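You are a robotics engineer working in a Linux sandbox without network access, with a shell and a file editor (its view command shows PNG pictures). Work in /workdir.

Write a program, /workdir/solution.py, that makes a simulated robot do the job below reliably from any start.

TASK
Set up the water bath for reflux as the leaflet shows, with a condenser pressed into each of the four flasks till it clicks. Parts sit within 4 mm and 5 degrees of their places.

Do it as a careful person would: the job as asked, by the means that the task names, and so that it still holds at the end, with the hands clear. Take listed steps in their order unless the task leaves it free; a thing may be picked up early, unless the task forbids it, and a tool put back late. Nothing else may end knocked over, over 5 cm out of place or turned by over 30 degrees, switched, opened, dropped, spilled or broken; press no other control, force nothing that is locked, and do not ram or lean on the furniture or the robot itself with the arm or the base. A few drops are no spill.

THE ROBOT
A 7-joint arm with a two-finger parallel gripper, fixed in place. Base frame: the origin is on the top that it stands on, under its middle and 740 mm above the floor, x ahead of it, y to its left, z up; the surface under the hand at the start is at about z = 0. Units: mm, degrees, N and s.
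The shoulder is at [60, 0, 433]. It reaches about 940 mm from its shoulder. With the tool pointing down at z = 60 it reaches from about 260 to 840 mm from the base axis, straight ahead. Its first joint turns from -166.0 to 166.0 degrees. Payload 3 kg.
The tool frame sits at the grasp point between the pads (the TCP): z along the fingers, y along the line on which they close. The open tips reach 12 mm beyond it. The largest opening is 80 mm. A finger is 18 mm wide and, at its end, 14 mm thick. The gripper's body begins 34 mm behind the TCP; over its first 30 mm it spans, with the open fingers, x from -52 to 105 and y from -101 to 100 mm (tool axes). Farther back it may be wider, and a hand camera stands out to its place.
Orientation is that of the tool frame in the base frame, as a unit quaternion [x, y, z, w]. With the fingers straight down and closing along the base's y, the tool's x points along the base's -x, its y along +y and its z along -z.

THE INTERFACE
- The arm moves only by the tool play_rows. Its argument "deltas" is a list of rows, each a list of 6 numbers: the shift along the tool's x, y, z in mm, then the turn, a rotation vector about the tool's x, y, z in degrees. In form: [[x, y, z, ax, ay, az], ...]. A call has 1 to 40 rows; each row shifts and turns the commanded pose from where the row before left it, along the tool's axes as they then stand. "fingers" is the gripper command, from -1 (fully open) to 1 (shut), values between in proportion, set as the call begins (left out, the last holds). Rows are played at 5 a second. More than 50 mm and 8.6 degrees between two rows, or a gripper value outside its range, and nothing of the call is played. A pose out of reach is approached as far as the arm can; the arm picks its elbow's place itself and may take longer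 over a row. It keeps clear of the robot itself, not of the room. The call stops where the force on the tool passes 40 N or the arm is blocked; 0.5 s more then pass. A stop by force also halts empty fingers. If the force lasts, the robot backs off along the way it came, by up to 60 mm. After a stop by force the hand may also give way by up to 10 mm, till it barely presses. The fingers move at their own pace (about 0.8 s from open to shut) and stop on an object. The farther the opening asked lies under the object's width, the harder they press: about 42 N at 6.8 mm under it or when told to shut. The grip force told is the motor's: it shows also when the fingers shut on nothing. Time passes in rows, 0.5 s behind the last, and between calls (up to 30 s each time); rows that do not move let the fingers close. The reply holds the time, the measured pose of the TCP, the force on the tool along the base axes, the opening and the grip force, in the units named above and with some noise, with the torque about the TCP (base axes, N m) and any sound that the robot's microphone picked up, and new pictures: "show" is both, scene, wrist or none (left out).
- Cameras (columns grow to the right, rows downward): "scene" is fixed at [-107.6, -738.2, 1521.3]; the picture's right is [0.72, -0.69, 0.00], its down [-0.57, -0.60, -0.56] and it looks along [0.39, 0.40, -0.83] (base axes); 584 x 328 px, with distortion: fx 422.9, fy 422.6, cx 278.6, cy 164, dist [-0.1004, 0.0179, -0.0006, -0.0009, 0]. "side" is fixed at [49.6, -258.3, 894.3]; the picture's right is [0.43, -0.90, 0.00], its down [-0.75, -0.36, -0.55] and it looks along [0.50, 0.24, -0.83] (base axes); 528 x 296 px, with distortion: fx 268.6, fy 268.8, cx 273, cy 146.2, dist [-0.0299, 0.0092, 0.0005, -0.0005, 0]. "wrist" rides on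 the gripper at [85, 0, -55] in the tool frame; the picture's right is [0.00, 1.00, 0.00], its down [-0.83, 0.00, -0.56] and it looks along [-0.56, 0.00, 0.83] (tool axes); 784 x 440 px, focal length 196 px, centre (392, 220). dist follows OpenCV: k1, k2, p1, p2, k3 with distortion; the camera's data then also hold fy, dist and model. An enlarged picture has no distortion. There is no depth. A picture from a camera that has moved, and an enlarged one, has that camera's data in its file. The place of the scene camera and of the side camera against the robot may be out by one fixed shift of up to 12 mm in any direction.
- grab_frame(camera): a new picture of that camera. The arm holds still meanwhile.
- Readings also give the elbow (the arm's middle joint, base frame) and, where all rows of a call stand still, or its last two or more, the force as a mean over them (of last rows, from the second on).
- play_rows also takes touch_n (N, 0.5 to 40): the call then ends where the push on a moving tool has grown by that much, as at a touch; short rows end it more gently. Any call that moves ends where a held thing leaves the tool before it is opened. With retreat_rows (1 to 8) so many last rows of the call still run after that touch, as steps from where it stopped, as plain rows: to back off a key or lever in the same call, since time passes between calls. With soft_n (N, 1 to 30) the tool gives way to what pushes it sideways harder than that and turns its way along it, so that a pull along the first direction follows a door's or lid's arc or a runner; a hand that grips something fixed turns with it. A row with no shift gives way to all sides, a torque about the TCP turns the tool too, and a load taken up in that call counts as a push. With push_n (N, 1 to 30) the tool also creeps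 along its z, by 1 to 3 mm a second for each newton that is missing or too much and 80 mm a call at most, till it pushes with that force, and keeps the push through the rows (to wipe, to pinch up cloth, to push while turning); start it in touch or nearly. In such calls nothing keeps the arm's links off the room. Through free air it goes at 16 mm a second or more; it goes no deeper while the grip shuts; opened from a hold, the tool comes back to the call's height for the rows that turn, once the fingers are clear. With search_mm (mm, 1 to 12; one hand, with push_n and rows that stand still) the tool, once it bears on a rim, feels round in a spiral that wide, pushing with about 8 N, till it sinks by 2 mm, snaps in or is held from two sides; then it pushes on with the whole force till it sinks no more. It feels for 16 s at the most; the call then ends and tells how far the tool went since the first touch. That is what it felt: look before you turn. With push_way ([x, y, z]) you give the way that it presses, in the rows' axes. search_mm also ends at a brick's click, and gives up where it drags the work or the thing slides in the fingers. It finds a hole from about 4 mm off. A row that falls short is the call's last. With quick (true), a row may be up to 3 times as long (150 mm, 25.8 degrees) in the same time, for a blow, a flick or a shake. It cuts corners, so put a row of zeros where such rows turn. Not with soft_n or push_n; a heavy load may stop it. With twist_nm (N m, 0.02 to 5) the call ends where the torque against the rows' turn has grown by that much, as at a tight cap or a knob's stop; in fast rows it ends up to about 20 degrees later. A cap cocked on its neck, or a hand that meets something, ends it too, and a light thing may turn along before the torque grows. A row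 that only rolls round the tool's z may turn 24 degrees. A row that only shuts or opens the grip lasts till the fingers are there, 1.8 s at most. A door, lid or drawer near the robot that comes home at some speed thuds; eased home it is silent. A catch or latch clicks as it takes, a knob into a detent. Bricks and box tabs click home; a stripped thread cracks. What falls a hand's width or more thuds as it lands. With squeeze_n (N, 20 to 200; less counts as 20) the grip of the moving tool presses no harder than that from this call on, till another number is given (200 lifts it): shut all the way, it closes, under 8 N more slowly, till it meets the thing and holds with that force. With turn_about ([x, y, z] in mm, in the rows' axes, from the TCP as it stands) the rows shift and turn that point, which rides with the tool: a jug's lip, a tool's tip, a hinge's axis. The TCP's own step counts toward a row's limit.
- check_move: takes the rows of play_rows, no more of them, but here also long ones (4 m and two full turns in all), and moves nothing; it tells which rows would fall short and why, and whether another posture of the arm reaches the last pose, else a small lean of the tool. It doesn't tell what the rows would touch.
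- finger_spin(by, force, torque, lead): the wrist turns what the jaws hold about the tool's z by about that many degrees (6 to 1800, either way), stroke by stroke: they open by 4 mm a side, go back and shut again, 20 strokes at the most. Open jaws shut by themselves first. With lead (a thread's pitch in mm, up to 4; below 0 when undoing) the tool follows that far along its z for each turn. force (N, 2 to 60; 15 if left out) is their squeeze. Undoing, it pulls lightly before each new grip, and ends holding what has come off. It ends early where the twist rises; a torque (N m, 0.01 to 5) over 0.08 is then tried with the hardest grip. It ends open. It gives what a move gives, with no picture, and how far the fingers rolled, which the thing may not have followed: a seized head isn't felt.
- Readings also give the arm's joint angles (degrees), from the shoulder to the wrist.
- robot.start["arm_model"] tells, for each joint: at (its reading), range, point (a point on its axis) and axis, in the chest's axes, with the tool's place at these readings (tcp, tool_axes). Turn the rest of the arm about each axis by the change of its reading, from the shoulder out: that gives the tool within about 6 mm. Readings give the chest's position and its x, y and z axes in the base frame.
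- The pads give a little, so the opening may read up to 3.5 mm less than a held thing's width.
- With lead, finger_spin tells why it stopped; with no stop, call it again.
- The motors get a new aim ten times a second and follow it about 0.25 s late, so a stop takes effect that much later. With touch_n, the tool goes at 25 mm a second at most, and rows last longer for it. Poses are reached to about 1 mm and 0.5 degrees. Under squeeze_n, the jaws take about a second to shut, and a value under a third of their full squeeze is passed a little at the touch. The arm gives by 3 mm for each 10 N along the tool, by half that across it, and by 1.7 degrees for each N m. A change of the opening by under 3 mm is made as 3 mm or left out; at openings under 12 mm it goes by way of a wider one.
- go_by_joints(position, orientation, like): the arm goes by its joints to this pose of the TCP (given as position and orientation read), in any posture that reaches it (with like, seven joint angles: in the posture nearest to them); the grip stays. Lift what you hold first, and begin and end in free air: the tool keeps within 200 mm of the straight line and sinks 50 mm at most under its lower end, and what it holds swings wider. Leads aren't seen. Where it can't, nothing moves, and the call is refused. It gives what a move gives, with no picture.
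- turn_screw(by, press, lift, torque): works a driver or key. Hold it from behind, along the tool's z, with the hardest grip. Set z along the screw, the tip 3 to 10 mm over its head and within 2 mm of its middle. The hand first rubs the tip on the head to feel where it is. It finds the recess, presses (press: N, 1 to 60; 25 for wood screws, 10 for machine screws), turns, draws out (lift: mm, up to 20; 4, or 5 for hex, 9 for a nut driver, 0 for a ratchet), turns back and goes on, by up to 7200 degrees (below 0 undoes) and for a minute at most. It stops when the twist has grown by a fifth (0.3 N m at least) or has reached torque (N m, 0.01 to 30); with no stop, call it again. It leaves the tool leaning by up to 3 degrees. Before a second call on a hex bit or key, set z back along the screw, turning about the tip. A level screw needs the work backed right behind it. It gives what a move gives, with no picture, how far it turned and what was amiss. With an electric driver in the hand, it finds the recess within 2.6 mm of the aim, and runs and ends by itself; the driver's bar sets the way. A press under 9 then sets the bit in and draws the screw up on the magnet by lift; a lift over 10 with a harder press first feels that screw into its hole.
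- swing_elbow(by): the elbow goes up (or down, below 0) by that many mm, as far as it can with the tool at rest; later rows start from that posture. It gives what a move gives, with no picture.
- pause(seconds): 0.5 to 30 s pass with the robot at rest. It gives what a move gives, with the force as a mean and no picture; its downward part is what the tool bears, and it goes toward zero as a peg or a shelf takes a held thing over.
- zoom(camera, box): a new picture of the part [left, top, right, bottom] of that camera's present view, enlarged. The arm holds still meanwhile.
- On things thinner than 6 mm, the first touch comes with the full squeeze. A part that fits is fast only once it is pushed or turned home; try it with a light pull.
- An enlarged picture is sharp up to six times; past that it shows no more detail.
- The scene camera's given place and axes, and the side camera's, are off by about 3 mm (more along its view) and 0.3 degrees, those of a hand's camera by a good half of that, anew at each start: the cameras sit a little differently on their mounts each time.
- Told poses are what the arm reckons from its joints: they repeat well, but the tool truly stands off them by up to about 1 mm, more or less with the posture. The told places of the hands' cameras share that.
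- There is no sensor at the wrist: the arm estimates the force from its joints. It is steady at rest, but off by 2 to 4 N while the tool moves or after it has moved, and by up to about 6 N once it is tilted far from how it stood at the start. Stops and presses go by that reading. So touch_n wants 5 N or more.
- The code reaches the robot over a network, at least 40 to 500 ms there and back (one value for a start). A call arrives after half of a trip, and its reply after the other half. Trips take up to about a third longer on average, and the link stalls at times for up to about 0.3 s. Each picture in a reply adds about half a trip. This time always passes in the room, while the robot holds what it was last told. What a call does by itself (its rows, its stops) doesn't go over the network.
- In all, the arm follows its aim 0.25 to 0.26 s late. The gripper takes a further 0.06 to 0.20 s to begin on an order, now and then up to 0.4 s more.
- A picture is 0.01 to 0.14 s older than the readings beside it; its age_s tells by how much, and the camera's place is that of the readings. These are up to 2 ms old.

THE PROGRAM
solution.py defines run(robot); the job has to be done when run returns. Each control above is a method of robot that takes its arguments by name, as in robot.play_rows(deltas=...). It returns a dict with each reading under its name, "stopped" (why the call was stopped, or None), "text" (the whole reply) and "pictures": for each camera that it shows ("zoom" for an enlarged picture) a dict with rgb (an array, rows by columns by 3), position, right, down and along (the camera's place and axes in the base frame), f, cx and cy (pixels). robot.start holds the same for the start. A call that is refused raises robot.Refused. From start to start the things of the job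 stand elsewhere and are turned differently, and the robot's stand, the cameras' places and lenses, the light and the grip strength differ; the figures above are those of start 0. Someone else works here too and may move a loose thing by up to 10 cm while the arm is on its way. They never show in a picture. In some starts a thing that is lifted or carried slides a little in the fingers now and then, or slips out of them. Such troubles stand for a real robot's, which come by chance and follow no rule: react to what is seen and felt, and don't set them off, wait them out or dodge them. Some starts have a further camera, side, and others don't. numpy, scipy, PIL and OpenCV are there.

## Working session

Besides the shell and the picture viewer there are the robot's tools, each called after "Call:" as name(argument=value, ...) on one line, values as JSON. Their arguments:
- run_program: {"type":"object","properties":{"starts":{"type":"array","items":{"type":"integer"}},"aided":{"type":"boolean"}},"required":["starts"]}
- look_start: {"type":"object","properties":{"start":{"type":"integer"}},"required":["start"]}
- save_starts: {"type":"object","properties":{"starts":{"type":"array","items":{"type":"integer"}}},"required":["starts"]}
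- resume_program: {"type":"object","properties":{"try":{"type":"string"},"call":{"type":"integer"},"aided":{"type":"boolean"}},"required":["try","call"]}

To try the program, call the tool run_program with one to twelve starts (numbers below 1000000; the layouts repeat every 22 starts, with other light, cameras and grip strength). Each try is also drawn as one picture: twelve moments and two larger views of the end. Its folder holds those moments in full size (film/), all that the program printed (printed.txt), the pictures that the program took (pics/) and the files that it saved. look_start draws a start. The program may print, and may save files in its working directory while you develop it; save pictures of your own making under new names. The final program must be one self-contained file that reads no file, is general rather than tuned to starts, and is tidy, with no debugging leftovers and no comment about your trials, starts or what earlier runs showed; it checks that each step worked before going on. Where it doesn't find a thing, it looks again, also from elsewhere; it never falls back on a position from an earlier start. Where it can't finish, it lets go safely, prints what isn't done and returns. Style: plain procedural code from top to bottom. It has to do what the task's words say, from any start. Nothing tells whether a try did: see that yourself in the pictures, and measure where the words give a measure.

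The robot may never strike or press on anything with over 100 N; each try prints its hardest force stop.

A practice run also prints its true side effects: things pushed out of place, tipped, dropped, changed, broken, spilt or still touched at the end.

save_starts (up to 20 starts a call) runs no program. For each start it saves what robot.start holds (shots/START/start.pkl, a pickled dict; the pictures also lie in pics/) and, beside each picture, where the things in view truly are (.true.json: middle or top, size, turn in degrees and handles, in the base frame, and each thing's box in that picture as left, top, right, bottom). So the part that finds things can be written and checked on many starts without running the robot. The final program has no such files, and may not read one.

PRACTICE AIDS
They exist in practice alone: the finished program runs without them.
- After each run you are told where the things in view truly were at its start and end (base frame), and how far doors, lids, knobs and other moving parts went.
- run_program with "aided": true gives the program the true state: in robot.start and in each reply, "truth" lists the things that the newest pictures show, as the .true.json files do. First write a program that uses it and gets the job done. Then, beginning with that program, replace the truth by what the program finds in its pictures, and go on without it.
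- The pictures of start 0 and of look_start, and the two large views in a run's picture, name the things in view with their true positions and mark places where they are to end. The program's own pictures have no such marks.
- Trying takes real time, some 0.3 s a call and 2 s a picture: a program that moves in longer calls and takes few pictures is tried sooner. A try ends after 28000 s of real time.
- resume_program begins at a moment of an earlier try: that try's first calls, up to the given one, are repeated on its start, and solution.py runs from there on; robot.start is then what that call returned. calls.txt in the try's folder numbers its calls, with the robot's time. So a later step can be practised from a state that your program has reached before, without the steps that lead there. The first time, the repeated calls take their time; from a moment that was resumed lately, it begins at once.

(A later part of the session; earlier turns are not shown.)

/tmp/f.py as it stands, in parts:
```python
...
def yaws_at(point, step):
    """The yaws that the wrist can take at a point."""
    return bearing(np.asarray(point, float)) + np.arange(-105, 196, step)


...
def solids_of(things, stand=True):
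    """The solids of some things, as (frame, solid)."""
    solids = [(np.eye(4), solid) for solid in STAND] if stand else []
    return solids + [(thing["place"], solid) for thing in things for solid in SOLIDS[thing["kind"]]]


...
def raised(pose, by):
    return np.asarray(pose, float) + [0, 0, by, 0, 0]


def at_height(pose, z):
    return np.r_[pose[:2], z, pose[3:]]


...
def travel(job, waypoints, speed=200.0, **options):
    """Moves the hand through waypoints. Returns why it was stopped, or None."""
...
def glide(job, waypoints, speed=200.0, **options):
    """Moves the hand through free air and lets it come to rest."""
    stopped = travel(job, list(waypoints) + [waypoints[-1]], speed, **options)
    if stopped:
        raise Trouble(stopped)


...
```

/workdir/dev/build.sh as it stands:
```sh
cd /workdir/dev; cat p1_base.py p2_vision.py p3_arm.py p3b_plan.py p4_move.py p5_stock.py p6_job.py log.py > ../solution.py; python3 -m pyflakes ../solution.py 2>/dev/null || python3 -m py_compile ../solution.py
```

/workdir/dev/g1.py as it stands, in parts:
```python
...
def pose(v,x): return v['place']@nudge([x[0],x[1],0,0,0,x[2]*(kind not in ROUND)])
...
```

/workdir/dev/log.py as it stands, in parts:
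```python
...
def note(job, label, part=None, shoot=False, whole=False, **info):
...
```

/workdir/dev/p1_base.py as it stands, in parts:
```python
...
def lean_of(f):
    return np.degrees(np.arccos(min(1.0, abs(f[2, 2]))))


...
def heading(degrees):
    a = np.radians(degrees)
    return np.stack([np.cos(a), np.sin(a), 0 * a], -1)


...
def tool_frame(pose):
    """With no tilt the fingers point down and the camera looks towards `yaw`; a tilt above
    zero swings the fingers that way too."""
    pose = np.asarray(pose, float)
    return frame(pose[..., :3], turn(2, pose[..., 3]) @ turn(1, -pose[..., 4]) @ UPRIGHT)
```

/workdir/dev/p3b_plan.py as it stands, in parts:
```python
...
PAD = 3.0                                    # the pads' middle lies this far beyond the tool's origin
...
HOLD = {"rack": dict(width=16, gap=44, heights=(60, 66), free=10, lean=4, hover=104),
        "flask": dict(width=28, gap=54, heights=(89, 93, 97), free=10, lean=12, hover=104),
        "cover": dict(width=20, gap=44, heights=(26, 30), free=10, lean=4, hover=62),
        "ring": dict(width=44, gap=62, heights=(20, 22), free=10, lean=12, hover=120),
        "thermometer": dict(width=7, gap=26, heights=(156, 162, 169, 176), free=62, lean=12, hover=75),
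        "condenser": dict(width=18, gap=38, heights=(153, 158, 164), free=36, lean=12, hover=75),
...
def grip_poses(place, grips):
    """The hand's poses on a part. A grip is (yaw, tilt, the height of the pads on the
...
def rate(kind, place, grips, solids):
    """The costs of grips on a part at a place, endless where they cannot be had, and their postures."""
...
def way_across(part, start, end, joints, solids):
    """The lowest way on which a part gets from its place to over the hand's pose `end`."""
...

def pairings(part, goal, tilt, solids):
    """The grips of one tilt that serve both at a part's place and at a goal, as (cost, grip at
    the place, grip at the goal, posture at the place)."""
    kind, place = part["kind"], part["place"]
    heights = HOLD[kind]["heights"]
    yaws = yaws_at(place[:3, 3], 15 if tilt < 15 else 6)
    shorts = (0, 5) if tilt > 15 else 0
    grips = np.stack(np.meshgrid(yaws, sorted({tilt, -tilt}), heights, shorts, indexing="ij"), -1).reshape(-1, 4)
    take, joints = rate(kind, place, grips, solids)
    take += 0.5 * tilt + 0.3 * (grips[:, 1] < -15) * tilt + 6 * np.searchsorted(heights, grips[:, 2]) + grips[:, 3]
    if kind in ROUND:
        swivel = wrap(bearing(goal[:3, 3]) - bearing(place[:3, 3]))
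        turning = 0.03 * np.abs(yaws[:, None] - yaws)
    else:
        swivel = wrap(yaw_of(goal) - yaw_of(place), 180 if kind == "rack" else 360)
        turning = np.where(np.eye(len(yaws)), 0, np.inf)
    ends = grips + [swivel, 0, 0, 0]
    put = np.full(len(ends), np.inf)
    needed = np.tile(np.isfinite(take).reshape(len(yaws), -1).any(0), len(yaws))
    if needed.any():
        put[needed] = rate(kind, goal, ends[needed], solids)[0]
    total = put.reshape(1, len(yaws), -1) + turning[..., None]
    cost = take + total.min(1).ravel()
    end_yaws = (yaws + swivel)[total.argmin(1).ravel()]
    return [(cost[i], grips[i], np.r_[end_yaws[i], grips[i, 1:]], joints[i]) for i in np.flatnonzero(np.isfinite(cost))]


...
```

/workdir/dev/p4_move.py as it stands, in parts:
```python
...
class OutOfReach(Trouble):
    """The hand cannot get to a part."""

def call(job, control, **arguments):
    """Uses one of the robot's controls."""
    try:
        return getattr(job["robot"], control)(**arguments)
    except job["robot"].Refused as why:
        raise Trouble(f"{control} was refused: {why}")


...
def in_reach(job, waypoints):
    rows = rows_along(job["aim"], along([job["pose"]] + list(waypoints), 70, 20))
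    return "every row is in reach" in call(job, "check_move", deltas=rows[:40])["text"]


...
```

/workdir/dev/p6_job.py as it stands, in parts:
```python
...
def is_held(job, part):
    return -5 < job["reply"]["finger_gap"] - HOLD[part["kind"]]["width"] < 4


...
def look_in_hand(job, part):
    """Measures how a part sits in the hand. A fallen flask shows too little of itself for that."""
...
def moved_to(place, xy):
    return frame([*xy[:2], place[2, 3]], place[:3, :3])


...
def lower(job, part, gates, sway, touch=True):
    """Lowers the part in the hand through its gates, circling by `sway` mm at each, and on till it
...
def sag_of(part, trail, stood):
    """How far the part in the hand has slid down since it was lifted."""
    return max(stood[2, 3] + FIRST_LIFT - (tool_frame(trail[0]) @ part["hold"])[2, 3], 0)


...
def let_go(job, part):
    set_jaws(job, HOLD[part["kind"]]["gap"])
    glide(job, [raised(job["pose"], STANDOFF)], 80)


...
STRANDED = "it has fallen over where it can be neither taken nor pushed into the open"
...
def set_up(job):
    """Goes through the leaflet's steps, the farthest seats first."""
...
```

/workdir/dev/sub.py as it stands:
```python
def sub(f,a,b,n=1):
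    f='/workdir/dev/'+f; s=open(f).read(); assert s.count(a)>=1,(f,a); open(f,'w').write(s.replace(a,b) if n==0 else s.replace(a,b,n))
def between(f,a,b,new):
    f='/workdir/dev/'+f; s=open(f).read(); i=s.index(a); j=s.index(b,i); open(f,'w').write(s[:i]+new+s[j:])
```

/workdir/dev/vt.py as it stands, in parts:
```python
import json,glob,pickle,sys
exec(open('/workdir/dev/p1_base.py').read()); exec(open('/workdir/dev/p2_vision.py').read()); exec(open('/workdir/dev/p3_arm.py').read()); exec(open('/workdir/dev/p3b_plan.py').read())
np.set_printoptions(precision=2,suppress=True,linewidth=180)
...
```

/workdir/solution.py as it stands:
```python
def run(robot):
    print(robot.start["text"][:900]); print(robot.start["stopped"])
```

```bash
cd /workdir; cat dev/p6_job.py
```

```text
# ---------------------------------------------------------------- moving one part

# For each kind: the height of its foot in the bath, the height over that at which it enters its
# seat, how far the hand sways it there, and how far from its height and from upright it may end.
SEATING = {"rack": dict(foot=26, entry=78, sway=1.5, rise=3, lean=1.5),
           "flask": dict(foot=30, entry=8, sway=0, rise=2.5, lean=3.5),
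           "cover": dict(foot=99, entry=5, sway=1.5, rise=1.5, lean=1),
           "ring": dict(foot=103.5, entry=4.5, sway=0, rise=2, lean=3.5),
           "thermometer": dict(foot=57, entry=52, sway=0, rise=18, lean=4.5),
           "condenser": dict(foot=114, entry=26, sway=0, rise=6, lean=3.5)}
MOUTH = 140.0                                # height of a flask's lip in the bath


def close_up(job, part):
    """An enlarged picture of a part."""
    return behind_others(job, snap(job, carry_points(part["place"], part_points(part["kind"]))), part)


def approach(job, part, choices):
    """Brings the open hand over a part by the first plan that the arm can follow, and looks at the
    part from there. Returns the plan."""
    kind = part["kind"]
    for plan in choices:
        note(job, "plan", grip=plan["grip"], want=plan["joints"])
        try:
            swing_to(job, plan["down"][0], plan["joints"])
        except Trouble:
            note(job, "refused", text=str(sys.exc_info()[1]))
            continue
        if in_reach(job, plan["down"][1:] + [plan["start"]] + plan["across"]):
            break
    else:
        raise OutOfReach("it is out of reach")
    glide(job, plan["down"][1:], fingers=1 - HOLD[kind]["gap"] / 40)
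    place, score, _ = locate(close_up(job, part), kind, part["place"])
    note(job, "hover", part, place=place, score=score)
    if score < 0.4 or apart(place, part["place"]) > 7:
        raise Trouble("it is not where it was")
    if kind not in ROUND:
        plan["grip"] = plan["grip"] + [wrap(yaw_of(place) - yaw_of(part["place"])), 0, 0, 0]
    part["place"] = place
    return plan


def is_held(job, part):
    return -5 < job["reply"]["finger_gap"] - HOLD[part["kind"]]["width"] < 4


def take(job, part, plan):
    """Grips a part. Returns its way to over its place in the bath."""
    pose = grip_poses(part["place"], [plan["grip"]])[0]
    glide(job, [raised(pose, STANDOFF), raised(pose, 35)], 100)
    pose[:3] += job["aim"][:3, 3] - job["tool"][:3, 3]
    if travel(job, [pose, pose], 25, touch_n=8) and job["pose"][2] > pose[2] + 3:
        raise Trouble("the hand has met something")
    part["hold"] = np.linalg.inv(job["tool"]) @ part["place"]
    part["hold"][1, 3] -= (part["hold"] @ [0, 0, plan["grip"][2], 1])[1]
    part.pop("slot", None)
    set_jaws(job, 0)
    note(job, "grip", part, place=job["tool"] @ part["hold"])
    if not is_held(job, part):
        raise Trouble("the jaws have not closed on it")
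    shift = np.r_[pose[:2] - plan["start"][:2], 0, pose[3] - plan["start"][3], 0]
    return [step + shift for step in plan["across"][:-2]] + plan["across"][-2:]


def look_in_hand(job, part):
    """Measures how a part sits in the hand. A fallen flask shows too little of itself for that."""
    part["place"] = job["tool"] @ part["hold"]
    if part["kind"] in FALLEN:
        return
    jaws = level_frame(*(job["tool"] @ [0, 0, PAD, 1])[:3], job["pose"][3])
    place, score, _ = locate_held(close_up(job, part), part["kind"], part["place"], jaws)
    note(job, "hand", part, place=place, score=score)
    if score > 0.45:
        part["place"], part["hold"] = place, np.linalg.inv(job["tool"]) @ place


def sight(job, thing):
    """Where a part that is already in the bath appears to be from here."""
    slack = [1.5, 1.5, 0, 0, 0, 0 if thing["kind"] in ROUND else 0.5]
    place, score, shown = fit(close_up(job, thing), thing["kind"], thing["place"], slack, 4)
    note(job, "sight", thing, place=place, score=score, shown=shown)
    return place if score > 0.6 and shown > 0.2 else thing["place"]


def moved_to(place, xy):
    return frame([*xy[:2], place[2, 3]], place[:3, :3])


def gates_of(job, part):
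    """The goal of the part in the hand, and what it has to pass on its way down: each gate is
    a frame and the height over it at which the part enters."""
    kind, home = part["kind"], part["home"]
    goal, entry = home, SEATING[kind]["entry"]
    if kind in ROUND:
        base = things_of(job, "rack" if kind == "flask" else "cover", True)[0]
        goal = (sight(job, base) if kind in ("flask", "ring") else base["place"]) @ np.linalg.inv(base["home"]) @ home
    if kind in ("flask", "condenser"):
        goal = moved_to(home, (goal[:, 3] + home[:, 3]) / 2)
    gates = [] if kind == "condenser" else [(goal, entry)]
    if kind in ("ring", "condenser"):
        flask = min(things_of(job, "flask", True), key=lambda flask: apart(flask["home"], home))
        gates.insert(0, (moved_to(home, sight(job, flask)[:, 3]), MOUTH - home[2, 3]))
    return goal, gates


def pose_for(job, part, goal):
    """The pose at which the part in the hand stands at a goal."""
    now, pose = job["tool"] @ part["hold"], job["pose"].copy()
    pose[4] += np.degrees(np.arcsin((now[:3, 2] - goal[:3, 2]) @ heading(pose[3])))
    if part["kind"] not in ROUND:
        pose[3] += wrap(yaw_of(goal) - yaw_of(now), 180)
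    pose[:3] += goal[:3, 3] - (tool_frame(pose) @ np.linalg.inv(job["aim"]) @ now)[:3, 3]
    return pose


def lower(job, part, gates, sway, touch=True):
    """Lowers the part in the hand through its gates, circling by `sway` mm at each, and on till it
    touches if that is asked. Returns how far over the last gate's frame it has stopped."""
    pose = pose_for(job, part, gates[0][0])
    glide(job, [at_height(pose, job["pose"][2]), raised(pose, gates[0][1] + 10)], 60)
    for goal, entry in gates:
        pose = pose_for(job, part, goal)
        note(job, "entry", part, place=job["tool"] @ part["hold"], goal=goal)
        stopped = travel(job, [raised(pose, entry + 3)], 20, touch_n=6)
        if not stopped and sway:
            heights = np.arange(entry + 3, entry - 6, -0.25)
            spiral = [raised(pose, z) + np.r_[sway * heading(45.0 * i), 0, 0] for i, z in enumerate(heights)]
            stopped = travel(job, spiral + [raised(pose, entry - 6)])
            if not stopped and part["kind"] not in ROUND:
                look_in_hand(job, part)
                stopped = lean_of(part["place"]) > 2
        elif not stopped:
            stopped = travel(job, [raised(pose, entry - 6)], 10, touch_n=6)
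        if stopped:
            break
    else:
        stopped = entry > 12 and travel(job, [raised(pose, 6)], 20, touch_n=6)
        if touch and not stopped:
            stopped = travel(job, [raised(pose, -8)], 8, touch_n=6)
    part["place"] = job["tool"] @ part["hold"]
    note(job, "down", part, place=part["place"], goal=goal, text=str(stopped), sway=sway, shoot=True)
    if not is_held(job, part):
        raise Trouble("it has slipped out")
    return part["place"][2, 3] - goal[2, 3]


def centre_flask(job, part, goal, free):
    """Lifts a condenser, with the flask that it has clicked into, to the pose `free` and sets it down at its goal."""
    glide(job, [free, free + np.r_[goal[:2, 3] - part["place"][:2, 3], 0, 0, 0]], 20)
    travel(job, [raised(job["pose"], -8)], 8, touch_n=6)
    part["place"] = goal
    note(job, "set", part, place=job["tool"] @ part["hold"], goal=goal, shoot=True)


def press_home(job, part, goal):
    """Presses a condenser down, step by step and without dragging its flask. Returns whether it has clicked."""
    start, rest, touched = job["pose"], job["reply"]["contact_force"][2], true_pose(job)
    for _ in range(24):
        if job["clicks"] or job["reply"]["contact_force"][2] - rest > 32:
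            break
        drift = (true_pose(job) - touched) * [0.8, 0.8, 0, 0, 0.8]
        stopped = travel(job, [raised(job["pose"] - drift, -1.2)] * 2)
        note(job, "press", part, place=job["tool"] @ part["hold"], goal=goal, clicks=job["clicks"], drift=drift)
        if stopped:
            break
    if job["clicks"]:
        part["clicked"] = True
        centre_flask(job, part, goal, raised(start, true_pose(job)[2] - touched[2] + 2.5))
    return job["clicks"] > 0


def seat(job, part):
    """Brings the part in the hand down into its place."""
    kind, hover = part["kind"], job["pose"][2]
    for attempt in range(5):
        job["clicks"] = 0
        look_in_hand(job, part)
        goal, gates = gates_of(job, part)
        short = lower(job, part, gates, SEATING[kind]["sway"] + 0.7 * attempt + 0.5 * (attempt > 0))
        if short < SEATING[kind]["rise"] + 0.4 * attempt and (kind != "condenser" or press_home(job, part, goal)):
            return
        glide(job, [at_height(job["pose"], hover)], 40)
    raise Trouble("it does not go into its place")


def sag_of(part, trail, stood):
    """How far the part in the hand has slid down since it was lifted."""
    return max(stood[2, 3] + FIRST_LIFT - (tool_frame(trail[0]) @ part["hold"])[2, 3], 0)


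def carry(job, part, way, trail, stood):
    """Frees the part in the hand gently, lifts it, looks at it and takes it across, higher by as
    much as it has slid. Notes each waypoint reached in `trail`."""
    sag = 0
    for i, pose in enumerate(way):
        if i == len(way) - 2:
            look_in_hand(job, part)
            if lean_of(part["place"]) > HOLD[part["kind"]]["lean"]:
                raise Trouble("it hangs askew")
            sag = sag_of(part, trail, stood)
            if sag > 4:
                glide(job, [raised(job["pose"], sag)], 80)
        if not np.allclose(pose, job["pose"]):
            glide(job, [raised(pose, sag * (sag > 4))], 40 if i < 3 else 130)
        trail.append(pose)


def put_back(job, part, trail, stood):
    """Takes the part in the hand back the way it came, or else sets it down where it is."""
    if len(trail) < 2 or not is_held(job, part):
        return
    origin = moved_to(stood, stood[:2, 3] + (trail[1] - trail[0])[:2])
    try:
        look_in_hand(job, part)
        sag = sag_of(part, trail, stood)
        way = [raised(pose, sag) for pose in trail[:1:-1]]
        glide(job, [at_height(job["pose"], max(job["pose"][2], trail[-1][2] + sag))] + way, 100)
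        for sway in (0, 1.5, 2.5, 4):
            if sway:
                glide(job, [raised(job["pose"], 12)], 40)
                look_in_hand(job, part)
            if lower(job, part, [(origin, HOLD[part["kind"]]["free"] - 10)], sway) < 10:
                break
        part["place"] = origin
    except Trouble:
        if is_held(job, part):
            travel(job, [raised(job["pose"], -(job["tool"] @ part["hold"])[2, 3])], 25, touch_n=6)


def let_go(job, part):
    set_jaws(job, HOLD[part["kind"]]["gap"])
    glide(job, [raised(job["pose"], STANDOFF)], 80)


def rise(job):
    """Takes the hand up to where it clears everything, by the joints if the arm cannot follow a line."""
    if job["pose"][2] < HIGH:
        points, solids = hand_points(job["reply"]["finger_gap"]), solids_of(job["things"])
        ways = (way for way, _ in climb(job["pose"], job["joints"], points, solids) if way[-1][2] >= HIGH)
        way = next(ways, [at_height(job["pose"], HIGH)])
        if travel(job, way + way[-1:]):
            ahead = bearing(job["pose"])
            spot = SHOULDER + np.clip(radius_of(job["pose"]), 400, 700) * heading(ahead)
            pose = np.r_[spot[:2], HIGH + 40, ahead, 0]
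            swing_to(job, pose, postures(pose[None])[0][0])


def move_part(job, part):
    """Takes a part to its home and lets go of it there, or where it came from if that fails."""
    plan = approach(job, part, plans(job["things"], part, part["home"]))
    stood, trail = part["place"], []
    try:
        way = take(job, part, plan)
        if "clicked" in part:
            centre_flask(job, part, part["home"], raised(job["pose"], 2.5))
        else:
            carry(job, part, way, trail, stood)
            seat(job, part)
    except Trouble:
        note(job, "TROUBLE", part, text=str(sys.exc_info()[1]), shoot=True, whole=True)
        if "clicked" not in part:
            put_back(job, part, trail, stood)
        raise
    finally:
        let_go(job, part)


def inspect(job, part):
    """Checks that a part that has been let go sits in its place. Looks again from higher up before it doubts."""
    kind, home = part["kind"], part["home"]
    guess = moved_to(home, part["place"][:, 3])
    for look in range(2):
        if look:
            glide(job, [raised(job["pose"], 40)], 80)
        part["place"] = guess
        place, score, _ = (locate if kind == "thermometer" else locate_leaning)(close_up(job, part), kind, guess)
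        note(job, "after", part, place=place, score=score, goal=home)
        if score > 0.45:
            part["place"] = place
            low, upright = place[2, 3] - home[2, 3] < SEATING[kind]["rise"] + 1, lean_of(place) < SEATING[kind]["lean"]
            if low and upright and apart(place, home) < 3.7:
                part["place"] = level_frame(*place[:2, 3], home[2, 3], yaw_of(place))
                return
    raise Trouble("it does not sit in its place")


# ---------------------------------------------------------------- a flask that stands too far out

def free_shift(job, flask, condenser):
    """A shift along the bench, free for hand and flask, after which the flask can be taken."""
    others = [thing for thing in job["things"] if thing is not flask and thing is not condenser]
    foot, solids = flask["place"][:3, 3], solids_of(others)
    for radius in (815, 850):
        for aside in (0, 20, -20, 40, -40, 60, -60):
            shift = (radius - radius_of(foot)) / np.cos(np.radians(aside)) * heading(bearing(foot) + aside)
            room = clearance(part_points("flask") + np.linspace(foot, foot + shift, 12)[:, None], solids[1:])
            way = [job["pose"], job["pose"] + np.r_[shift, 0, 0]]
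            if (room.min() > min(6, room[0] - 0.5) and passable(job["joints"], way, hand_points(20), solids, 6)
                    and next(plans(others, dict(flask, place=frame(foot + shift)), flask["home"]), None)):
                return shift
    raise Trouble("there is no room to draw it into")


def tow(job, condenser, flask):
    """Sets the condenser in the hand into a flask's neck, short of the click, and draws the flask in."""
    hover = job["pose"]
    for sway in (0, 1.2, 1.9, 2.6):
        look_in_hand(job, condenser)
        goal = condenser["home"].copy()
        goal[:2, 3] += (sight(job, flask) - flask["place"])[:2, 3]
        if lower(job, condenser, [(goal, SEATING["condenser"]["entry"])], sway, touch=False) < 12:
            shift = free_shift(job, flask, condenser)
            end = job["pose"] + np.r_[shift, 0, 0]
            glide(job, [end, end - np.r_[3 * shift / np.linalg.norm(shift), 0, 0]], 40)
            note(job, "towed", condenser, shoot=True, whole=True, shift=shift)
            flask["place"] = frame(flask["place"][:3, 3] + shift)
            glide(job, [raised(job["pose"], 30)], 20)
            note(job, "out", condenser, shoot=True, whole=True)
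            glide(job, [at_height(job["pose"], hover[2]), hover], 80)
            return
        glide(job, [at_height(job["pose"], hover[2])], 40)
    raise Trouble("no condenser goes into its neck")


def borrow_condenser(job, goal, use, flask):
    """Takes a condenser to over a goal, does `use` with it to a flask, and puts it back in its holder."""
    condenser = handiest(job, "condenser")
    condenser["home"] = goal
    condenser["failures"] += 1
    plan = approach(job, condenser, plans(job["things"], condenser, goal))
    stood, trail = condenser["place"], []
    try:
        carry(job, condenser, take(job, condenser, plan), trail, stood)
        use(job, condenser, flask)
        condenser["failures"] = 0
    finally:
        put_back(job, condenser, trail, stood)
        let_go(job, condenser)


def draw_nearer(job, flask):
    """Fetches a flask with the help of a condenser, whose top the arm still reaches out there."""
    foot = flask["place"][:3, 3]
    lean = np.clip((radius_of(foot) - 925) / 2.3, 0, 9)
    mouth = frame(foot + [0, 0, 100], turn(2, bearing(foot)) @ turn(1, -lean))
    borrow_condenser(job, mouth @ level_frame(0, 0, -16), tow, flask)


# ---------------------------------------------------------------- a flask that has fallen over

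STRANDED = "it has fallen over where it can be neither taken nor pushed into the open"


def fallen_near(job, point, slant):
    """Looks at the bench round a point. Returns the frame of a flask that lies there, or None."""
    view(job, point, slant)
    picture = snap(job, patch(point, 220))
    take_stock(job, picture, point, 240)
    for place, score, shown in detect_fallen(behind_others(job, picture, None), point, 240):
        note(job, "fallen", place=place, score=score, shown=shown)
        if score > 0.58 and shown > 0.7 and not in_bath(job, place @ level_frame(0, 0, 55)):
            return place
    return None


def find_fallen(job, likely):
    """Searches for a flask on its side, round some likely points first, and then looks straight down on it."""
    for point in [*likely, *carry_points(job["bath"], BENCH)]:
        try:
            place = fallen_near(job, point, 12)
            if place is not None:
                closer = fallen_near(job, (place @ [0, 0, 55, 1])[:3] * [1, 1, 0], 0)
                return place if closer is None else closer
        except Trouble:
            continue
    raise Trouble("none was found")


def shift_fallen(job, place):
    """Takes a fallen flask by its neck, or else by its belly, and sets it down better. Returns its new frame."""
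    spots = [(place @ [0, 0, 55, 1])[:3] * [1, 1, 0], *job["spots"]]
    for kind in FALLEN:
        flask = new_thing(kind, place)
        try:
            plan = approach(job, flask, righting_plans(job["things"], flask, spots))
            break
        except OutOfReach:
            continue
    else:
        raise OutOfReach(STRANDED)
    stood, trail = flask["place"], []
    try:
        carry(job, flask, take(job, flask, plan), trail, stood)
        lower(job, flask, [(plan["goal"], 6)], 0)
    except Trouble:
        note(job, "TROUBLE", flask, text=str(sys.exc_info()[1]), shoot=True, whole=True)
        put_back(job, flask, trail, stood)
        raise
    finally:
        let_go(job, flask)
    return plan["goal"]


def push(job, condenser, flask):
    """Pushes a fallen flask into the open with the foot of the condenser in the hand."""
    look_in_hand(job, condenser)
    others = [thing for thing in job["things"] if thing is not condenser]
    way = push_way(others, flask["place"], job["bath"], condenser["hold"], job["pose"], job["joints"])
    if way is None or not in_reach(job, way):
        raise OutOfReach(STRANDED)
    over, start, end, eased, _, hover = way
    note(job, "push", start=start, end=end)
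    glide(job, [over, raised(start, 70)], 130)
    if not travel(job, [start], 25, touch_n=8):
        note(job, "rod", condenser, place=job["tool"] @ condenser["hold"], shoot=True, whole=True)
        travel(job, [end], 25, touch_n=8)
        note(job, "rod", condenser, place=job["tool"] @ condenser["hold"], shoot=True, whole=True)
        glide(job, [job["pose"] + eased - end], 25)
    glide(job, [at_height(job["pose"], hover[2]), hover], 100)


def stand_up(job):
    """Finds a flask that has fallen over and stands it on the bench again."""
    likely = job["spots"][::-1]
    for _ in range(8):
        place = find_fallen(job, likely)
        try:
            place = shift_fallen(job, place)
        except OutOfReach:
            if not strokes(job["things"], place, job["bath"]):
                raise
            borrow_condenser(job, job["bath"] @ level_frame(0, 0, MOUTH + 20), push, new_thing("flask", place))
        rise(job)
        if lean_of(place) < 45:
            job["things"].append(new_thing("flask", place))
            return
        likely = [place[:3, 3] * [1, 1, 0]]
    raise OutOfReach(STRANDED)


# ---------------------------------------------------------------- the job

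STEPS = [("rack", 1), ("flask", 4), ("cover", 1), ("ring", 4), ("thermometer", 1), ("condenser", 4)]


def handiest(job, kind):
    """The waiting part of a kind that has given least trouble and is easiest to reach."""
    parts = things_of(job, kind, False)
    if not parts:
        raise Trouble("none was found")
    return min(parts, key=lambda part: (part["failures"], abs(radius_of(part["place"][:3, 3]) - 520)))


def install(job, kind, home):
    """Takes a waiting part of a kind to its place in the bath."""
    part = why = None
    for attempt in range(7):
        try:
            rise(job)
            if kind == "flask" and part and isinstance(why, OutOfReach) and radius_of(part["place"][:3, 3]) > 860:
                draw_nearer(job, part)
                rise(job)
            if part is None or not in_bath(job, part["place"]):
                part = None
                look_round(job, 24 + 6 * (attempt % 3))
                if kind == "flask" and not things_of(job, kind, False):
                    stand_up(job)
                look_at(job, handiest(job, kind)["place"][:3, 3] * [1, 1, 0])
                part = handiest(job, kind)
                if not part["failures"]:
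                    job["spots"].append(part["place"][:3, 3] * [1, 1, 0])
            part["home"] = home
            move_part(job, part)
            inspect(job, part)
            part["done"] = True
            return
        except Trouble as trouble:
            note(job, "TROUBLE", text=str(trouble))
            why = trouble
            if part:
                part["failures"] += 1
            elif isinstance(why, OutOfReach):
                break
    raise Trouble(f"a {kind} is not in place: {why}")


def set_up(job):
    """Goes through the leaflet's steps, the farthest seats first."""
    seats = sorted(SEATS, key=lambda seat: -radius_of(carry_points(job["bath"], [(*seat, 0)])[0]))
    for kind, count in STEPS:
        spots = seats if count == 4 else [PORT if kind == "thermometer" else (0, 0)]
        for spot in spots:
            install(job, kind, job["bath"] @ level_frame(*spot, SEATING[kind]["foot"]))


def run(robot):
    first = robot.start["pictures"]["wrist"]
    job = {"robot": robot, "mount": np.eye(4), "bloom": 0.6, "white": white_of(first["rgb"]), "clicks": 0,
           "things": [], "spots": []}
    job["lens"] = develop(first, job["white"])
    heed(job, robot.start)
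    job["pose"], job["aim"] = true_pose(job), job["tool"]
    try:
        glide(job, [at_height(job["pose"], HIGH)])
        find_bath(job)
        set_up(job)
    except Trouble as trouble:
        left = [(kind, count - len(things_of(job, kind, True))) for kind, count in STEPS]
        print(f"Stopped: {trouble}. Not in place:", ", ".join(f"{count} x {kind}" for kind, count in left if count))
    try:
        rise(job)
    except Trouble as trouble:
        print(f"The hand could not be raised clear: {trouble}")
```

```bash
cd /workdir; cat dev/log.py; ls runs | tail -12; ls runs/042*; cut -c1-220 runs/042*/log.txt | tail -70
```

```text
# ---- development only
import pickle, sys, time, traceback
NAMES = {'condenser': 'air condenser', 'cover': 'bath cover', 'thermometer': 'bath thermometer', 'ring': 'cover ring', 'rack': 'flask rack', 'flask': 'reflux flask', 'holder': 'condenser holder', 'neck': 'reflux flask', 'belly': 'reflux flask'}
LOG = []
OUT = open('log.txt', 'w')
STATE = None


class Spy:
    def __init__(self, robot):
        self.robot, self.start, self.Refused, self.truth, self.raw, self.n = robot, robot.start, robot.Refused, None, None, 0

    def __getattr__(self, name):
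        def call(**kw):
            r = getattr(self.robot, name)(**kw)
            self.n += 1
            if r.get('pictures'):
                self.truth = r.get('truth')
                self.raw = dict(list(r['pictures'].values())[0])
            if r.get('stopped') and 'as much as was asked' not in r['stopped']:
                print('   stop:', self.n, name, r['stopped'][:250], file=OUT)
            for line in r['text'].split('\n'):
                if 'sound' in line.lower() or 'heard' in line.lower():
                    print('   ', self.n, line[:150], file=OUT)
            return r
        return call


def note(job, label, part=None, shoot=False, whole=False, **info):
    spy = job['robot']
    if label == 'check' and info['text'] is None:
        return
    if shoot and (spy.truth or spy.start.get('truth')) is not None:
        p = part['place'] if 'place' not in info else info['place']
        snap(job, None if whole else carry_points(p, part_points(part['kind']) * [1.3, 1.3, 1] - [0, 0, 15]))
    else:
        shoot = False
    s = '%3d %4.0fs %s' % (spy.n, job['reply']['time'], label)
    truth = spy.truth['things'] if isinstance(spy.truth, dict) else spy.truth
    if part is not None:
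        s += ' ' + part['kind']
        top = SOLIDS[part['kind']][-1][5] / 2
        mid = (info.get('place', part['place']) @ [0, 0, top, 1])[:3]
        near = [t for t in truth or [] if t['name'] == NAMES[part['kind']]]
        if near and (shoot or label in ('hand', 'hover', 'after', 'sight', 'grip')):
            t = min(near, key=lambda t: np.linalg.norm(mid - t['centre']))
            s += ' true%s tilt%s err%s' % (np.round(t['centre']).astype(int).tolist(), t['tilt'], (mid - t['centre']).round(1).tolist())
            if part['kind'] not in ROUND:
                s += ' yawerr %.1f' % wrap(yaw_of(info.get('place', part['place'])) - t['yaw'], 180)
        if 'place' in info:
            s += ' lean %.1f' % lean_of(info['place'])
            if label in ('hand', 'hover', 'after', 'sight'):
                s += ' moved%s' % (mid - (part['place'] @ [0, 0, top, 1])[:3]).round(1).tolist()
        if 'goal' in info:
            s += ' togoal%s' % (info['place'][:3, 3] - info['goal'][:3, 3]).round(1).tolist()
        if label in ('grip', 'down', 'press', 'entry', 'set', 'TROUBLE'):
            s += ' gap %.1f F%s lag%s' % (job['reply']['finger_gap'], np.round(job['reply']['contact_force'], 0).tolist(), (job['tool'][:3, 3] - job['aim'][:3, 3]).round(1).tolist())
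    elif label == 'stock':
        s += ' ' + ' '.join('%s%d' % (k[:2], len(things_of(job, k, False))) for k in LOOSE)
    elif 'place' in info:
        s += ' %s %.2f' % (info['place'][:3, 3].round(1).tolist(), yaw_of(info['place']))
    for k, v in info.items():
        if k not in ('place', 'goal', 'centre', 'half', 'height') and v is not None:
            s += ' %s=%s' % (k, ('TOUCH' if 'as much as was asked' in v else v) if isinstance(v, str) else np.round(np.asarray(v, float), 2 if np.size(v) < 4 else 0).tolist())
    print(s, file=OUT, flush=True)
    if label == 'TROUBLE' and part is None:
        print(s[:110])
    raw = dict(spy.raw or {})
    if label in ('hover', 'hand', 'after', 'stock', 'sight') or shoot:
        raw['rgb'] = cv2.imencode('.png', raw['rgb'][..., ::-1])[1]
    else:
        raw = None
    LOG.append(dict({k: v for k, v in info.items() if k not in ("mount", "bloom")}, label=label, n=spy.n, raw=raw, truth=truth, part=part and dict(part), things=[dict(t) for t in job['things']], reply={k: v for k, v in job['reply'].items() if k != 'pictures'},
                    **{k: job[k] for k in ('tool', 'aim', 'pose', 'mount', 'bloom', 'white', 'joints')}))


plain_run = run
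MODE = None


def fresh(robot):
    spy = Spy(robot)
    first = spy.grab_frame(camera='wrist')['pictures']['wrist']
    job = {"robot": spy, "mount": np.eye(4), "bloom": 0.6, "white": white_of(first["rgb"]), "clicks": 0, "things": [], "spots": []}
    job["lens"] = develop(first, job["white"])
    heed(job, spy.pause(seconds=0.5))
    job["pose"], job["aim"] = true_pose(job), job["tool"]
    glide(job, [at_height(job["pose"], max(HIGH, job['pose'][2]))], fingers=-1)
    find_bath(job)
    return job


def rest_of(job, last=99):
    seats = sorted(SEATS, key=lambda seat: -radius_of(carry_points(job["bath"], [(*seat, 0)])[0]))
    for kind, count in STEPS[:last]:
        spots = seats if count == 4 else [PORT if kind == "thermometer" else (0, 0)]
        for spot in spots[len(things_of(job, kind, True)):]:
            install(job, kind, job["bath"] @ level_frame(*spot, SEATING[kind]["foot"]))
    rise(job)


def three_in(robot, spots):
    job = fresh(robot)
    seats = sorted(SEATS, key=lambda seat: -radius_of(carry_points(job["bath"], [(*seat, 0)])[0]))
    for kind, spot in [('rack', (0, 0))] + [('flask', s) for s in seats[:3]]:
        home = job["bath"] @ level_frame(*spot, SEATING[kind]["foot"])
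        job['things'].append(new_thing(kind, home, home=home, done=True))
    job['spots'] = [np.array([*s, 0.0]) for s in spots]
    return job


def run(robot):
    try:
        if STATE:
            job = dict(pickle.loads(bytes.fromhex(STATE)), robot=Spy(robot), clicks=0)
            job.setdefault('spots', [])
            job['robot'].n = job['n']
            job['lens']['hidden'] = np.zeros((440, 784), np.uint8)
            heed(job, robot.start)
            rest_of(job)
        elif MODE:
            MODE(robot)
        else:
            plain_run(Spy(robot))
    except Exception:
        print(traceback.format_exc())
    pickle.dump(LOG, open('log.pkl', 'wb'))
039_start129
039_start130
039_start131
039_start132
039_start133
039_start134
039_start135
040_start133
041_start105
042_start117
043_start117
044_start117
calls.txt
film
film.png
log.pkl
log.txt
pics
printed.txt
solution.py
 60  398s fallen [952.0, -49.5, 32.0] -172.09 score=0.63 shown=1.0
 60  398s plan grip=[194.0, 0.0, 153.0, 0.0] want=[14.0, 18.0, -0.0, 100.0, 0.0, 62.0, -180.0]
 64  417s hover condenser true[682, 153, 124] tilt0 err[0.9, -0.3, 0.0] lean 0.0 moved[0.7, -1.0, 0.0] score=0.76
 67  422s grip condenser true[682, 153, 124] tilt0 err[1.1, -0.5, 0.1] lean 0.0 gap 20.3 F[-1.0, -1.0, 0.0] lag[0.6, -0.5, 0.2]
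 71  426s hand condenser true[682, 153, 202] tilt0 err[0.4, 0.4, -0.7] lean 0.2 moved[-0.1, 0.1, -0.3] score=0.91
 73  429s hand condenser true[509, 80, 322] tilt0 err[0.5, -0.4, 0.3] lean 0.3 moved[0.1, -0.0, 0.0] score=0.84
 74  429s push start=[912.0, -151.0, 127.0, 18.0, 45.0] end=[830.0, -161.0, 127.0, 18.0, 45.0]
 77  442s rod condenser true[959, -137, 81] tilt45 err[-0.4, -0.8, -1.1] lean 45.0
 79  446s rod condenser true[881, -146, 85] tilt51 err[-5.5, -1.7, -5.6] lean 44.6
 83  458s hand condenser true[502, 78, 323] tilt6 err[0.1, 0.2, 0.2] lean 5.6 moved[-6.9, -1.3, 0.4] score=0.94
 85  464s entry condenser lean 0.1 togoal[-0.3, -0.2, 36.0] gap 20.3 F[-1.0, -0.0, -1.0] lag[-0.5, -1.2, 0.3]
 90  470s down condenser true[683, 153, 124] tilt1 err[0.4, -0.2, -0.2] lean 0.1 togoal[0.3, 0.0, -0.2] gap 20.3 F[-1.0, -0.0, 0.0] lag[0.0, 0.0, 0.0] text=TOUCH sway=0.0
 96  478s stock ho1 ra0 co1 fl0 ri4
 96  478s fallen [886.3, -62.5, 32.0] -160.14 score=0.53 shown=1.0
 96  478s fallen [1181.7, -68.0, 32.0] 164.37 score=0.42 shown=0.43
 96  478s fallen [1186.4, -97.3, 32.0] 158.30 score=0.43 shown=0.4
 96  478s fallen [736.5, -194.1, 32.0] -87.22 score=0.14 shown=1.0
 96  478s fallen [891.8, 138.3, 32.0] -0.93 score=0.35 shown=0.24
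 96  478s fallen [845.9, -293.2, 32.0] 149.97 score=0.01 shown=1.0
 96  478s fallen [757.2, -278.0, 32.0] -139.00 score=0.01 shown=1.0
 96  478s fallen [1050.2, -277.5, 32.0] 140.75 score=0.0 shown=1.0
 96  478s fallen [1126.4, -288.6, 32.0] 129.75 score=0.0 shown=0.96
 99  497s stock ho1 ra0 co1 fl0 ri4
 99  497s fallen [95.4, 20.3, 32.0] -87.15 score=0.33 shown=0.66
 99  497s fallen [271.6, 21.4, 32.0] 88.10 score=0.22 shown=0.96
 99  497s fallen [178.8, 126.4, 32.0] 178.26 score=0.18 shown=1.0
 99  497s fallen [386.9, -170.8, 32.0] 18.84 score=0.18 shown=0.94
 99  497s fallen [138.1, -158.8, 32.0] -28.47 score=0.18 shown=0.87
 99  497s fallen [493.3, -173.2, 32.0] 40.58 score=0.16 shown=0.78
 99  497s fallen [133.6, 147.1, 32.0] 27.80 score=0.1 shown=0.71
 99  497s fallen [445.1, 280.9, 32.0] 150.03 score=0.05 shown=0.18
 99  497s fallen [474.7, 274.4, 32.0] 0.00 score=0.0 shown=0.0
102  515s stock ho1 ra0 co1 fl0 ri4
102  515s fallen [882.5, -63.5, 32.0] -159.14 score=0.53 shown=0.77
102  515s fallen [1004.6, -117.5, 32.0] 109.20 score=0.33 shown=0.6
102  515s fallen [598.2, 24.4, 32.0] -135.01 score=0.31 shown=0.62
102  515s fallen [903.9, 160.6, 32.0] 102.89 score=0.32 shown=0.51
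102  515s fallen [658.5, 126.1, 32.0] -86.79 score=0.3 shown=0.52
102  515s fallen [608.4, 117.2, 32.0] -178.69 score=0.33 shown=0.44
102  515s fallen [595.1, 80.0, 32.0] -176.77 score=0.45 shown=0.31
102  515s fallen [909.3, 202.5, 32.0] 67.46 score=0.51 shown=0.25
102  515s fallen [540.9, 115.6, 32.0] -42.54 score=0.91 shown=0.13
105  533s stock ho1 ra0 co1 fl0 ri4
105  533s fallen [249.0, -0.2, 32.0] -76.18 score=0.26 shown=0.9
105  533s fallen [678.1, 123.9, 32.0] -85.32 score=0.34 shown=0.49
105  533s fallen [282.4, -205.6, 32.0] 82.39 score=0.17 shown=1.0
105  533s fallen [643.7, -213.5, 32.0] 71.76 score=0.12 shown=1.0
105  533s fallen [525.5, 23.4, 32.0] -107.36 score=0.76 shown=0.14
105  533s fallen [529.2, 106.4, 32.0] -74.44 score=0.68 shown=0.13
105  533s fallen [394.2, -341.1, 32.0] -160.19 score=0.0 shown=1.0
105  533s fallen [470.3, 116.8, 32.0] 0.00 score=0.0 shown=0.0
105  533s fallen [494.3, -345.2, 32.0] 0.00 score=0.0 shown=1.0
108  548s stock ho1 ra0 co1 fl0 ri4
108  548s fallen [885.7, -62.7, 32.0] -161.01 score=0.7 shown=1.0
111  565s stock ho1 ra0 co1 fl0 ri4
111  565s fallen [886.6, -62.4, 32.0] -161.02 score=0.76 shown=1.0
111  565s plan grip=[194.0, 0.0, 153.0, 0.0] want=[14.0, 18.0, 0.0, 100.0, 0.0, 62.0, -180.0]
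115  584s hover condenser true[682, 152, 124] tilt0 err[0.5, 0.5, 0.0] lean 0.0 moved[-0.4, -0.3, 0.0] score=0.73
118  589s grip condenser true[682, 152, 124] tilt0 err[0.4, 1.0, 0.1] lean 0.1 gap 20.3 F[-1.0, -0.0, 1.0] lag[-0.1, 0.0, 0.1]
122  593s hand condenser true[682, 153, 181] tilt0 err[0.2, -0.2, -0.5] lean 0.2 moved[0.3, -0.5, -0.4] score=0.92
124  596s hand condenser true[509, 79, 323] tilt1 err[0.8, 0.1, -0.6] lean 0.3 moved[0.1, -0.3, 0.1] score=0.87
125  596s push start=[872.0, -155.0, 150.0, -37.0, 30.0] end=[803.0, 44.0, 150.0, -37.0, 30.0]
128  611s rod condenser true[900, -174, 92] tilt30 err[-1.0, 0.2, -0.4] lean 30.0
131  621s rod condenser true[845, 12, 106] tilt52 err[-14.0, 11.4, -15.1] lean 30.2
135  634s hand condenser true[488, 75, 324] tilt21 err[0.8, 0.0, -0.8] lean 21.0 moved[-22.0, -2.7, 1.2] score=0.71
143  647s stock ho1 ra0 co1 fl0 ri4
143  647s fallen [864.3, 12.8, 32.0] -144.28 score=0.75 shown=1.0
146  665s stock ho1 ra0 co1 fl0 ri4
146  665s fallen [864.8, 13.7, 32.0] -144.67 score=0.81 shown=1.0
146  665s plan grip=[190.0, 0.0, 153.0, 0.0] want=[10.0, -16.0, 0.0, 134.0, 0.0, 62.0, -180.0]
```

```bash
cd /workdir; sed -n '130,146p' runs/042_start117/calls.txt | cut -c1-420; python3 - <<'E'
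import re
L=open('/workdir/runs/042_start117/calls.txt').read().split('\n')
print(len(L))
for l in L[283:300]: print(l[:200], '...', l[-260:])
E
```

```text
130 230.4 s play_rows
131 232.0 s play_rows
132 233.4 s play_rows
133 234.7 s play_rows
134 236.3 s play_rows
135 236.4 s zoom
136 239.5 s play_rows
137 242.3 s go_by_joints
138 243.4 s pause
139 243.5 s zoom
140 249.3 s go_by_joints
141 249.4 s check_move
142 251.5 s play_rows
143 251.6 s zoom
144 253.2 s play_rows
145 255.4 s play_rows
146 256.6 s play_rows
302
284 620.7 s grab_frame ... 284 620.7 s grab_frame
285 621.9 s play_rows ... 285 621.9 s play_rows
286 630.7 s play_rows ... 286 630.7 s play_rows
287 633.5 s play_rows ... 287 633.5 s play_rows
288 633.5 s zoom ... 288 633.5 s zoom
289 638.7 s play_rows ... 289 638.7 s play_rows
290 639.8 s play_rows ... 290 639.8 s play_rows
291 640.8 s play_rows ... 291 640.8 s play_rows
292 642.4 s play_rows ... 292 642.4 s play_rows
293 644.0 s play_rows ... 293 644.0 s play_rows
294 645.8 s go_by_joints ... 294 645.8 s go_by_joints
295 646.9 s pause ... 295 646.9 s pause
296 647.0 s zoom ... 296 647.0 s zoom
297 664.1 s go_by_joints ... 297 664.1 s go_by_joints
298 665.1 s pause ... 298 665.1 s pause
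299 665.2 s zoom ... 299 665.2 s zoom
300 683.9 s go_by_joints ... 300 683.9 s go_by_joints
```

```bash
cd /workdir; cat dev/sub.py; python3 - <<'E'
import sys; sys.path.insert(0,'dev')
from sub import sub, between
sub('dev/p3b_plan.py', '''def pairings(part, goal, tilt, solids):''', '''def upright_way(things, part, goal, pose, joints):
    """The way to over a goal for a round part that has swung in the jaws, with the hand tilted
    so that it hangs upright there. None where there is none."""
    solids, yaws = solids_of([thing for thing in things if thing is not part]), yaws_at(goal[:3, 3], 15)
    tilt = pose[4] + np.degrees(np.arcsin(part["place"][:3, 2] @ heading(pose[3])))
    height = (np.linalg.inv(part["hold"]) @ [0, 0, PAD, 1])[2]
    grips = np.c_[yaws, np.tile([tilt, height, 0], (len(yaws), 1))]
    cost = rate(part["kind"], goal, grips, solids)[0] + 0.03 * np.abs(yaws - pose[3])
    ends = grip_poses(goal, grips)[np.argsort(cost)[:np.isfinite(cost).sum()]]
    return next(filter(None, (way_across(part, pose, end, joints, solids) for end in ends)), None)


def pairings(part, goal, tilt, solids):''')
between('dev/p6_job.py', 'def put_back(job', 'def let_go(job', '''def way_back(job, part, trail, stood, origin):
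    """The way that the part in the hand came by, or a new one for a condenser that has swung since."""
    sag = sag_of(part, trail, stood)
    way = [at_height(job["pose"], max(job["pose"][2], trail[-1][2] + sag))] + [raised(p, sag) for p in trail[:1:-1]]
    if part["kind"] == "condenser" and lean_of(tool_frame(trail[0]) @ part["hold"]) > 4:
        return upright_way(job["things"], part, origin, job["pose"], job["joints"]) or way
    return way


def put_back(job, part, trail, stood):
    """Takes the part in the hand back to where it stood, or else sets it down where it is. Returns
    whether it is back."""
    if len(trail) < 2 or not is_held(job, part):
        return len(trail) < 2
    origin = moved_to(stood, stood[:2, 3] + (trail[1] - trail[0])[:2])
    try:
        look_in_hand(job, part)
        glide(job, way_back(job, part, trail, stood, origin), 100)
        for sway in (0, 1.5, 2.5, 4):
            if sway:
                glide(job, [raised(job["pose"], 12)], 40)
                look_in_hand(job, part)
            if lower(job, part, [(origin, HOLD[part["kind"]]["free"] - 10)], sway) < 10:
                part["place"] = origin
                return True
    except Trouble:
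        note(job, "TROUBLE", part, text="put_back " + str(sys.exc_info()[1]), shoot=True, whole=True)
        if is_held(job, part):
            travel(job, [raised(job["pose"], -(job["tool"] @ part["hold"])[2, 3])], 25, touch_n=6)
    return False


''')
sub('dev/p6_job.py', '''    glide(job, plan["down"][1:], fingers''', '''    glide(job, plan["down"][1:] or plan["down"], fingers''')
E
grep -n "def put_back" -B12 -A28 dev/p6_job.py; tail -1 runs/037_start117/solution.py
```

```text
def sub(f,a,b,n=1):
    f='/workdir/dev/'+f; s=open(f).read(); assert s.count(a)>=1,(f,a); open(f,'w').write(s.replace(a,b) if n==0 else s.replace(a,b,n))
def between(f,a,b,new):
    f='/workdir/dev/'+f; s=open(f).read(); i=s.index(a); j=s.index(b,i); open(f,'w').write(s[:i]+new+s[j:])
198-        if i == len(way) - 2:
199-            look_in_hand(job, part)
200-            if lean_of(part["place"]) > HOLD[part["kind"]]["lean"]:
201-                raise Trouble("it hangs askew")
202-            sag = sag_of(part, trail, stood)
203-            if sag > 4:
204-                glide(job, [raised(job["pose"], sag)], 80)
205-        if not np.allclose(pose, job["pose"]):
206-            glide(job, [raised(pose, sag * (sag > 4))], 40 if i < 3 else 130)
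207-        trail.append(pose)
208-
209-
210:def put_back(job, part, trail, stood):
211-    """Takes the part in the hand back the way it came, or else sets it down where it is."""
212-    if len(trail) < 2 or not is_held(job, part):
213-        return
214-    origin = moved_to(stood, stood[:2, 3] + (trail[1] - trail[0])[:2])
215-    try:
216-        look_in_hand(job, part)
217-        sag = sag_of(part, trail, stood)
218-        way = [raised(pose, sag) for pose in trail[:1:-1]]
219-        glide(job, [at_height(job["pose"], max(job["pose"][2], trail[-1][2] + sag))] + way, 100)
220-        for sway in (0, 1.5, 2.5, 4):
221-            if sway:
222-                glide(job, [raised(job["pose"], 12)], 40)
223-                look_in_hand(job, part)
224-            if lower(job, part, [(origin, HOLD[part["kind"]]["free"] - 10)], sway) < 10:
225-                break
226-        part["place"] = origin
227-    except Trouble:
228-        if is_held(job, part):
229-            travel(job, [raised(job["pose"], -(job["tool"] @ part["hold"])[2, 3])], 25, touch_n=6)
230-
231-
232-def let_go(job, part):
233-    set_jaws(job, HOLD[part["kind"]]["gap"])
234-    glide(job, [raised(job["pose"], STANDOFF)], 80)
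235-
236-
237-def rise(job):
238-    """Takes the hand up to where it clears everything, by the joints if the arm cannot follow a line."""
MODE = lambda robot: rest_of(three_in(robot, [(239,192),(677,38),(792,16),(883,-109),(922,16)]), 2)Traceback (most recent call last):
  File "<stdin>", line 3, in <module>
  File "/workdir/dev/sub.py", line 2, in sub
    f='/workdir/dev/'+f; s=open(f).read(); assert s.count(a)>=1,(f,a); open(f,'w').write(s.replace(a,b) if n==0 else s.replace(a,b,n))
                           ~~~~^^^
FileNotFoundError: [Errno 2] No such file or directory: '/workdir/dev/dev/p3b_plan.py'
```

```bash
cd /workdir; python3 - <<'E'
import sys; sys.path.insert(0,'dev')
from sub import sub, between
sub('p3b_plan.py', '''def pairings(part, goal, tilt, solids):''', '''def upright_way(things, part, goal, pose, joints):
    """The way to over a goal for a round part that has swung in the jaws, with the hand tilted
    so that it hangs upright there. None where there is none."""
    solids, yaws = solids_of([thing for thing in things if thing is not part]), yaws_at(goal[:3, 3], 15)
    tilt = pose[4] + np.degrees(np.arcsin(part["place"][:3, 2] @ heading(pose[3])))
    height = (np.linalg.inv(part["hold"]) @ [0, 0, PAD, 1])[2]
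    grips = np.c_[yaws, np.tile([tilt, height, 0], (len(yaws), 1))]
    cost = rate(part["kind"], goal, grips, solids)[0] + 0.03 * np.abs(yaws - pose[3])
    ends = grip_poses(goal, grips)[np.argsort(cost)[:np.isfinite(cost).sum()]]
    return next(filter(None, (way_across(part, pose, end, joints, solids) for end in ends)), None)


def pairings(part, goal, tilt, solids):''')
between('p6_job.py', 'def put_back(job', 'def let_go(job', '''def way_back(job, part, trail, stood, origin):
    """The way that the part in the hand came by, or a new one for a condenser that has swung since."""
    sag = sag_of(part, trail, stood)
    way = [at_height(job["pose"], max(job["pose"][2], trail[-1][2] + sag))] + [raised(p, sag) for p in trail[:1:-1]]
    if part["kind"] == "condenser" and lean_of(tool_frame(trail[0]) @ part["hold"]) > 4:
        return upright_way(job["things"], part, origin, job["pose"], job["joints"]) or way
    return way


def put_back(job, part, trail, stood):
    """Takes a part that is in the hand back to where it stood. Returns False if it has to be set
    down elsewhere."""
    if len(trail) < 2 or not is_held(job, part):
        return True
    origin = moved_to(stood, stood[:2, 3] + (trail[1] - trail[0])[:2])
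    try:
        look_in_hand(job, part)
        glide(job, way_back(job, part, trail, stood, origin), 100)
        for sway in (0, 1.5, 2.5, 4):
            if sway:
                glide(job, [raised(job["pose"], 12)], 40)
                look_in_hand(job, part)
            if lower(job, part, [(origin, HOLD[part["kind"]]["free"] - 10)], sway) < 10:
                part["place"] = origin
                return True
    except Trouble:
        note(job, "TROUBLE", part, text="put_back " + str(sys.exc_info()[1]), shoot=True, whole=True)
        if is_held(job, part):
            travel(job, [raised(job["pose"], -(job["tool"] @ part["hold"])[2, 3])], 25, touch_n=6)
    return False


''')
sub('p6_job.py', '''    glide(job, plan["down"][1:], fingers''', '''    glide(job, plan["down"][1:] or plan["down"], fingers''')
sub('p4_move.py', '''def call(job, control''', '''class Hopeless(Exception):
    """The job cannot be finished."""


def call(job, control''')
sub('p6_job.py', '''        put_back(job, condenser, trail, stood)
        let_go(job, condenser)
''', '''        back = put_back(job, condenser, trail, stood)
        let_go(job, condenser)
        if not back:
            raise Hopeless("a condenser has not gone back into its holder")
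''')
sub('p6_job.py', '''STRANDED = "it has fallen over where it can be neither taken nor pushed into the open"''', '''STRANDED = "a flask has fallen over where it can be neither taken nor pushed into the open"''')
sub('p6_job.py', '''    else:
        raise OutOfReach(STRANDED)
    stood''', '''    else:
        raise OutOfReach("it is out of reach")
    stood''')
sub('p6_job.py', '''not in_reach(job, way):
        raise OutOfReach(STRANDED)''', '''not in_reach(job, way):
        raise Hopeless(STRANDED)''')
sub('p6_job.py', '''job["bath"]):
                raise
''', '''job["bath"]):
                break
''')
sub('p6_job.py', '''        likely = [place[:3, 3] * [1, 1, 0]]
    raise OutOfReach(STRANDED)''', '''        likely = [place[:3, 3] * [1, 1, 0]]
    raise Hopeless(STRANDED)''')
sub('p6_job.py', '''            elif isinstance(why, OutOfReach):
                break
''', '')
sub('p6_job.py', '''        set_up(job)
    except Trouble as trouble:''', '''        set_up(job)
    except (Trouble, Hopeless) as trouble:''')
E
sh dev/build.sh; tail -1 runs/037_start117/solution.py >> solution.py
```

```text
(no output)
```

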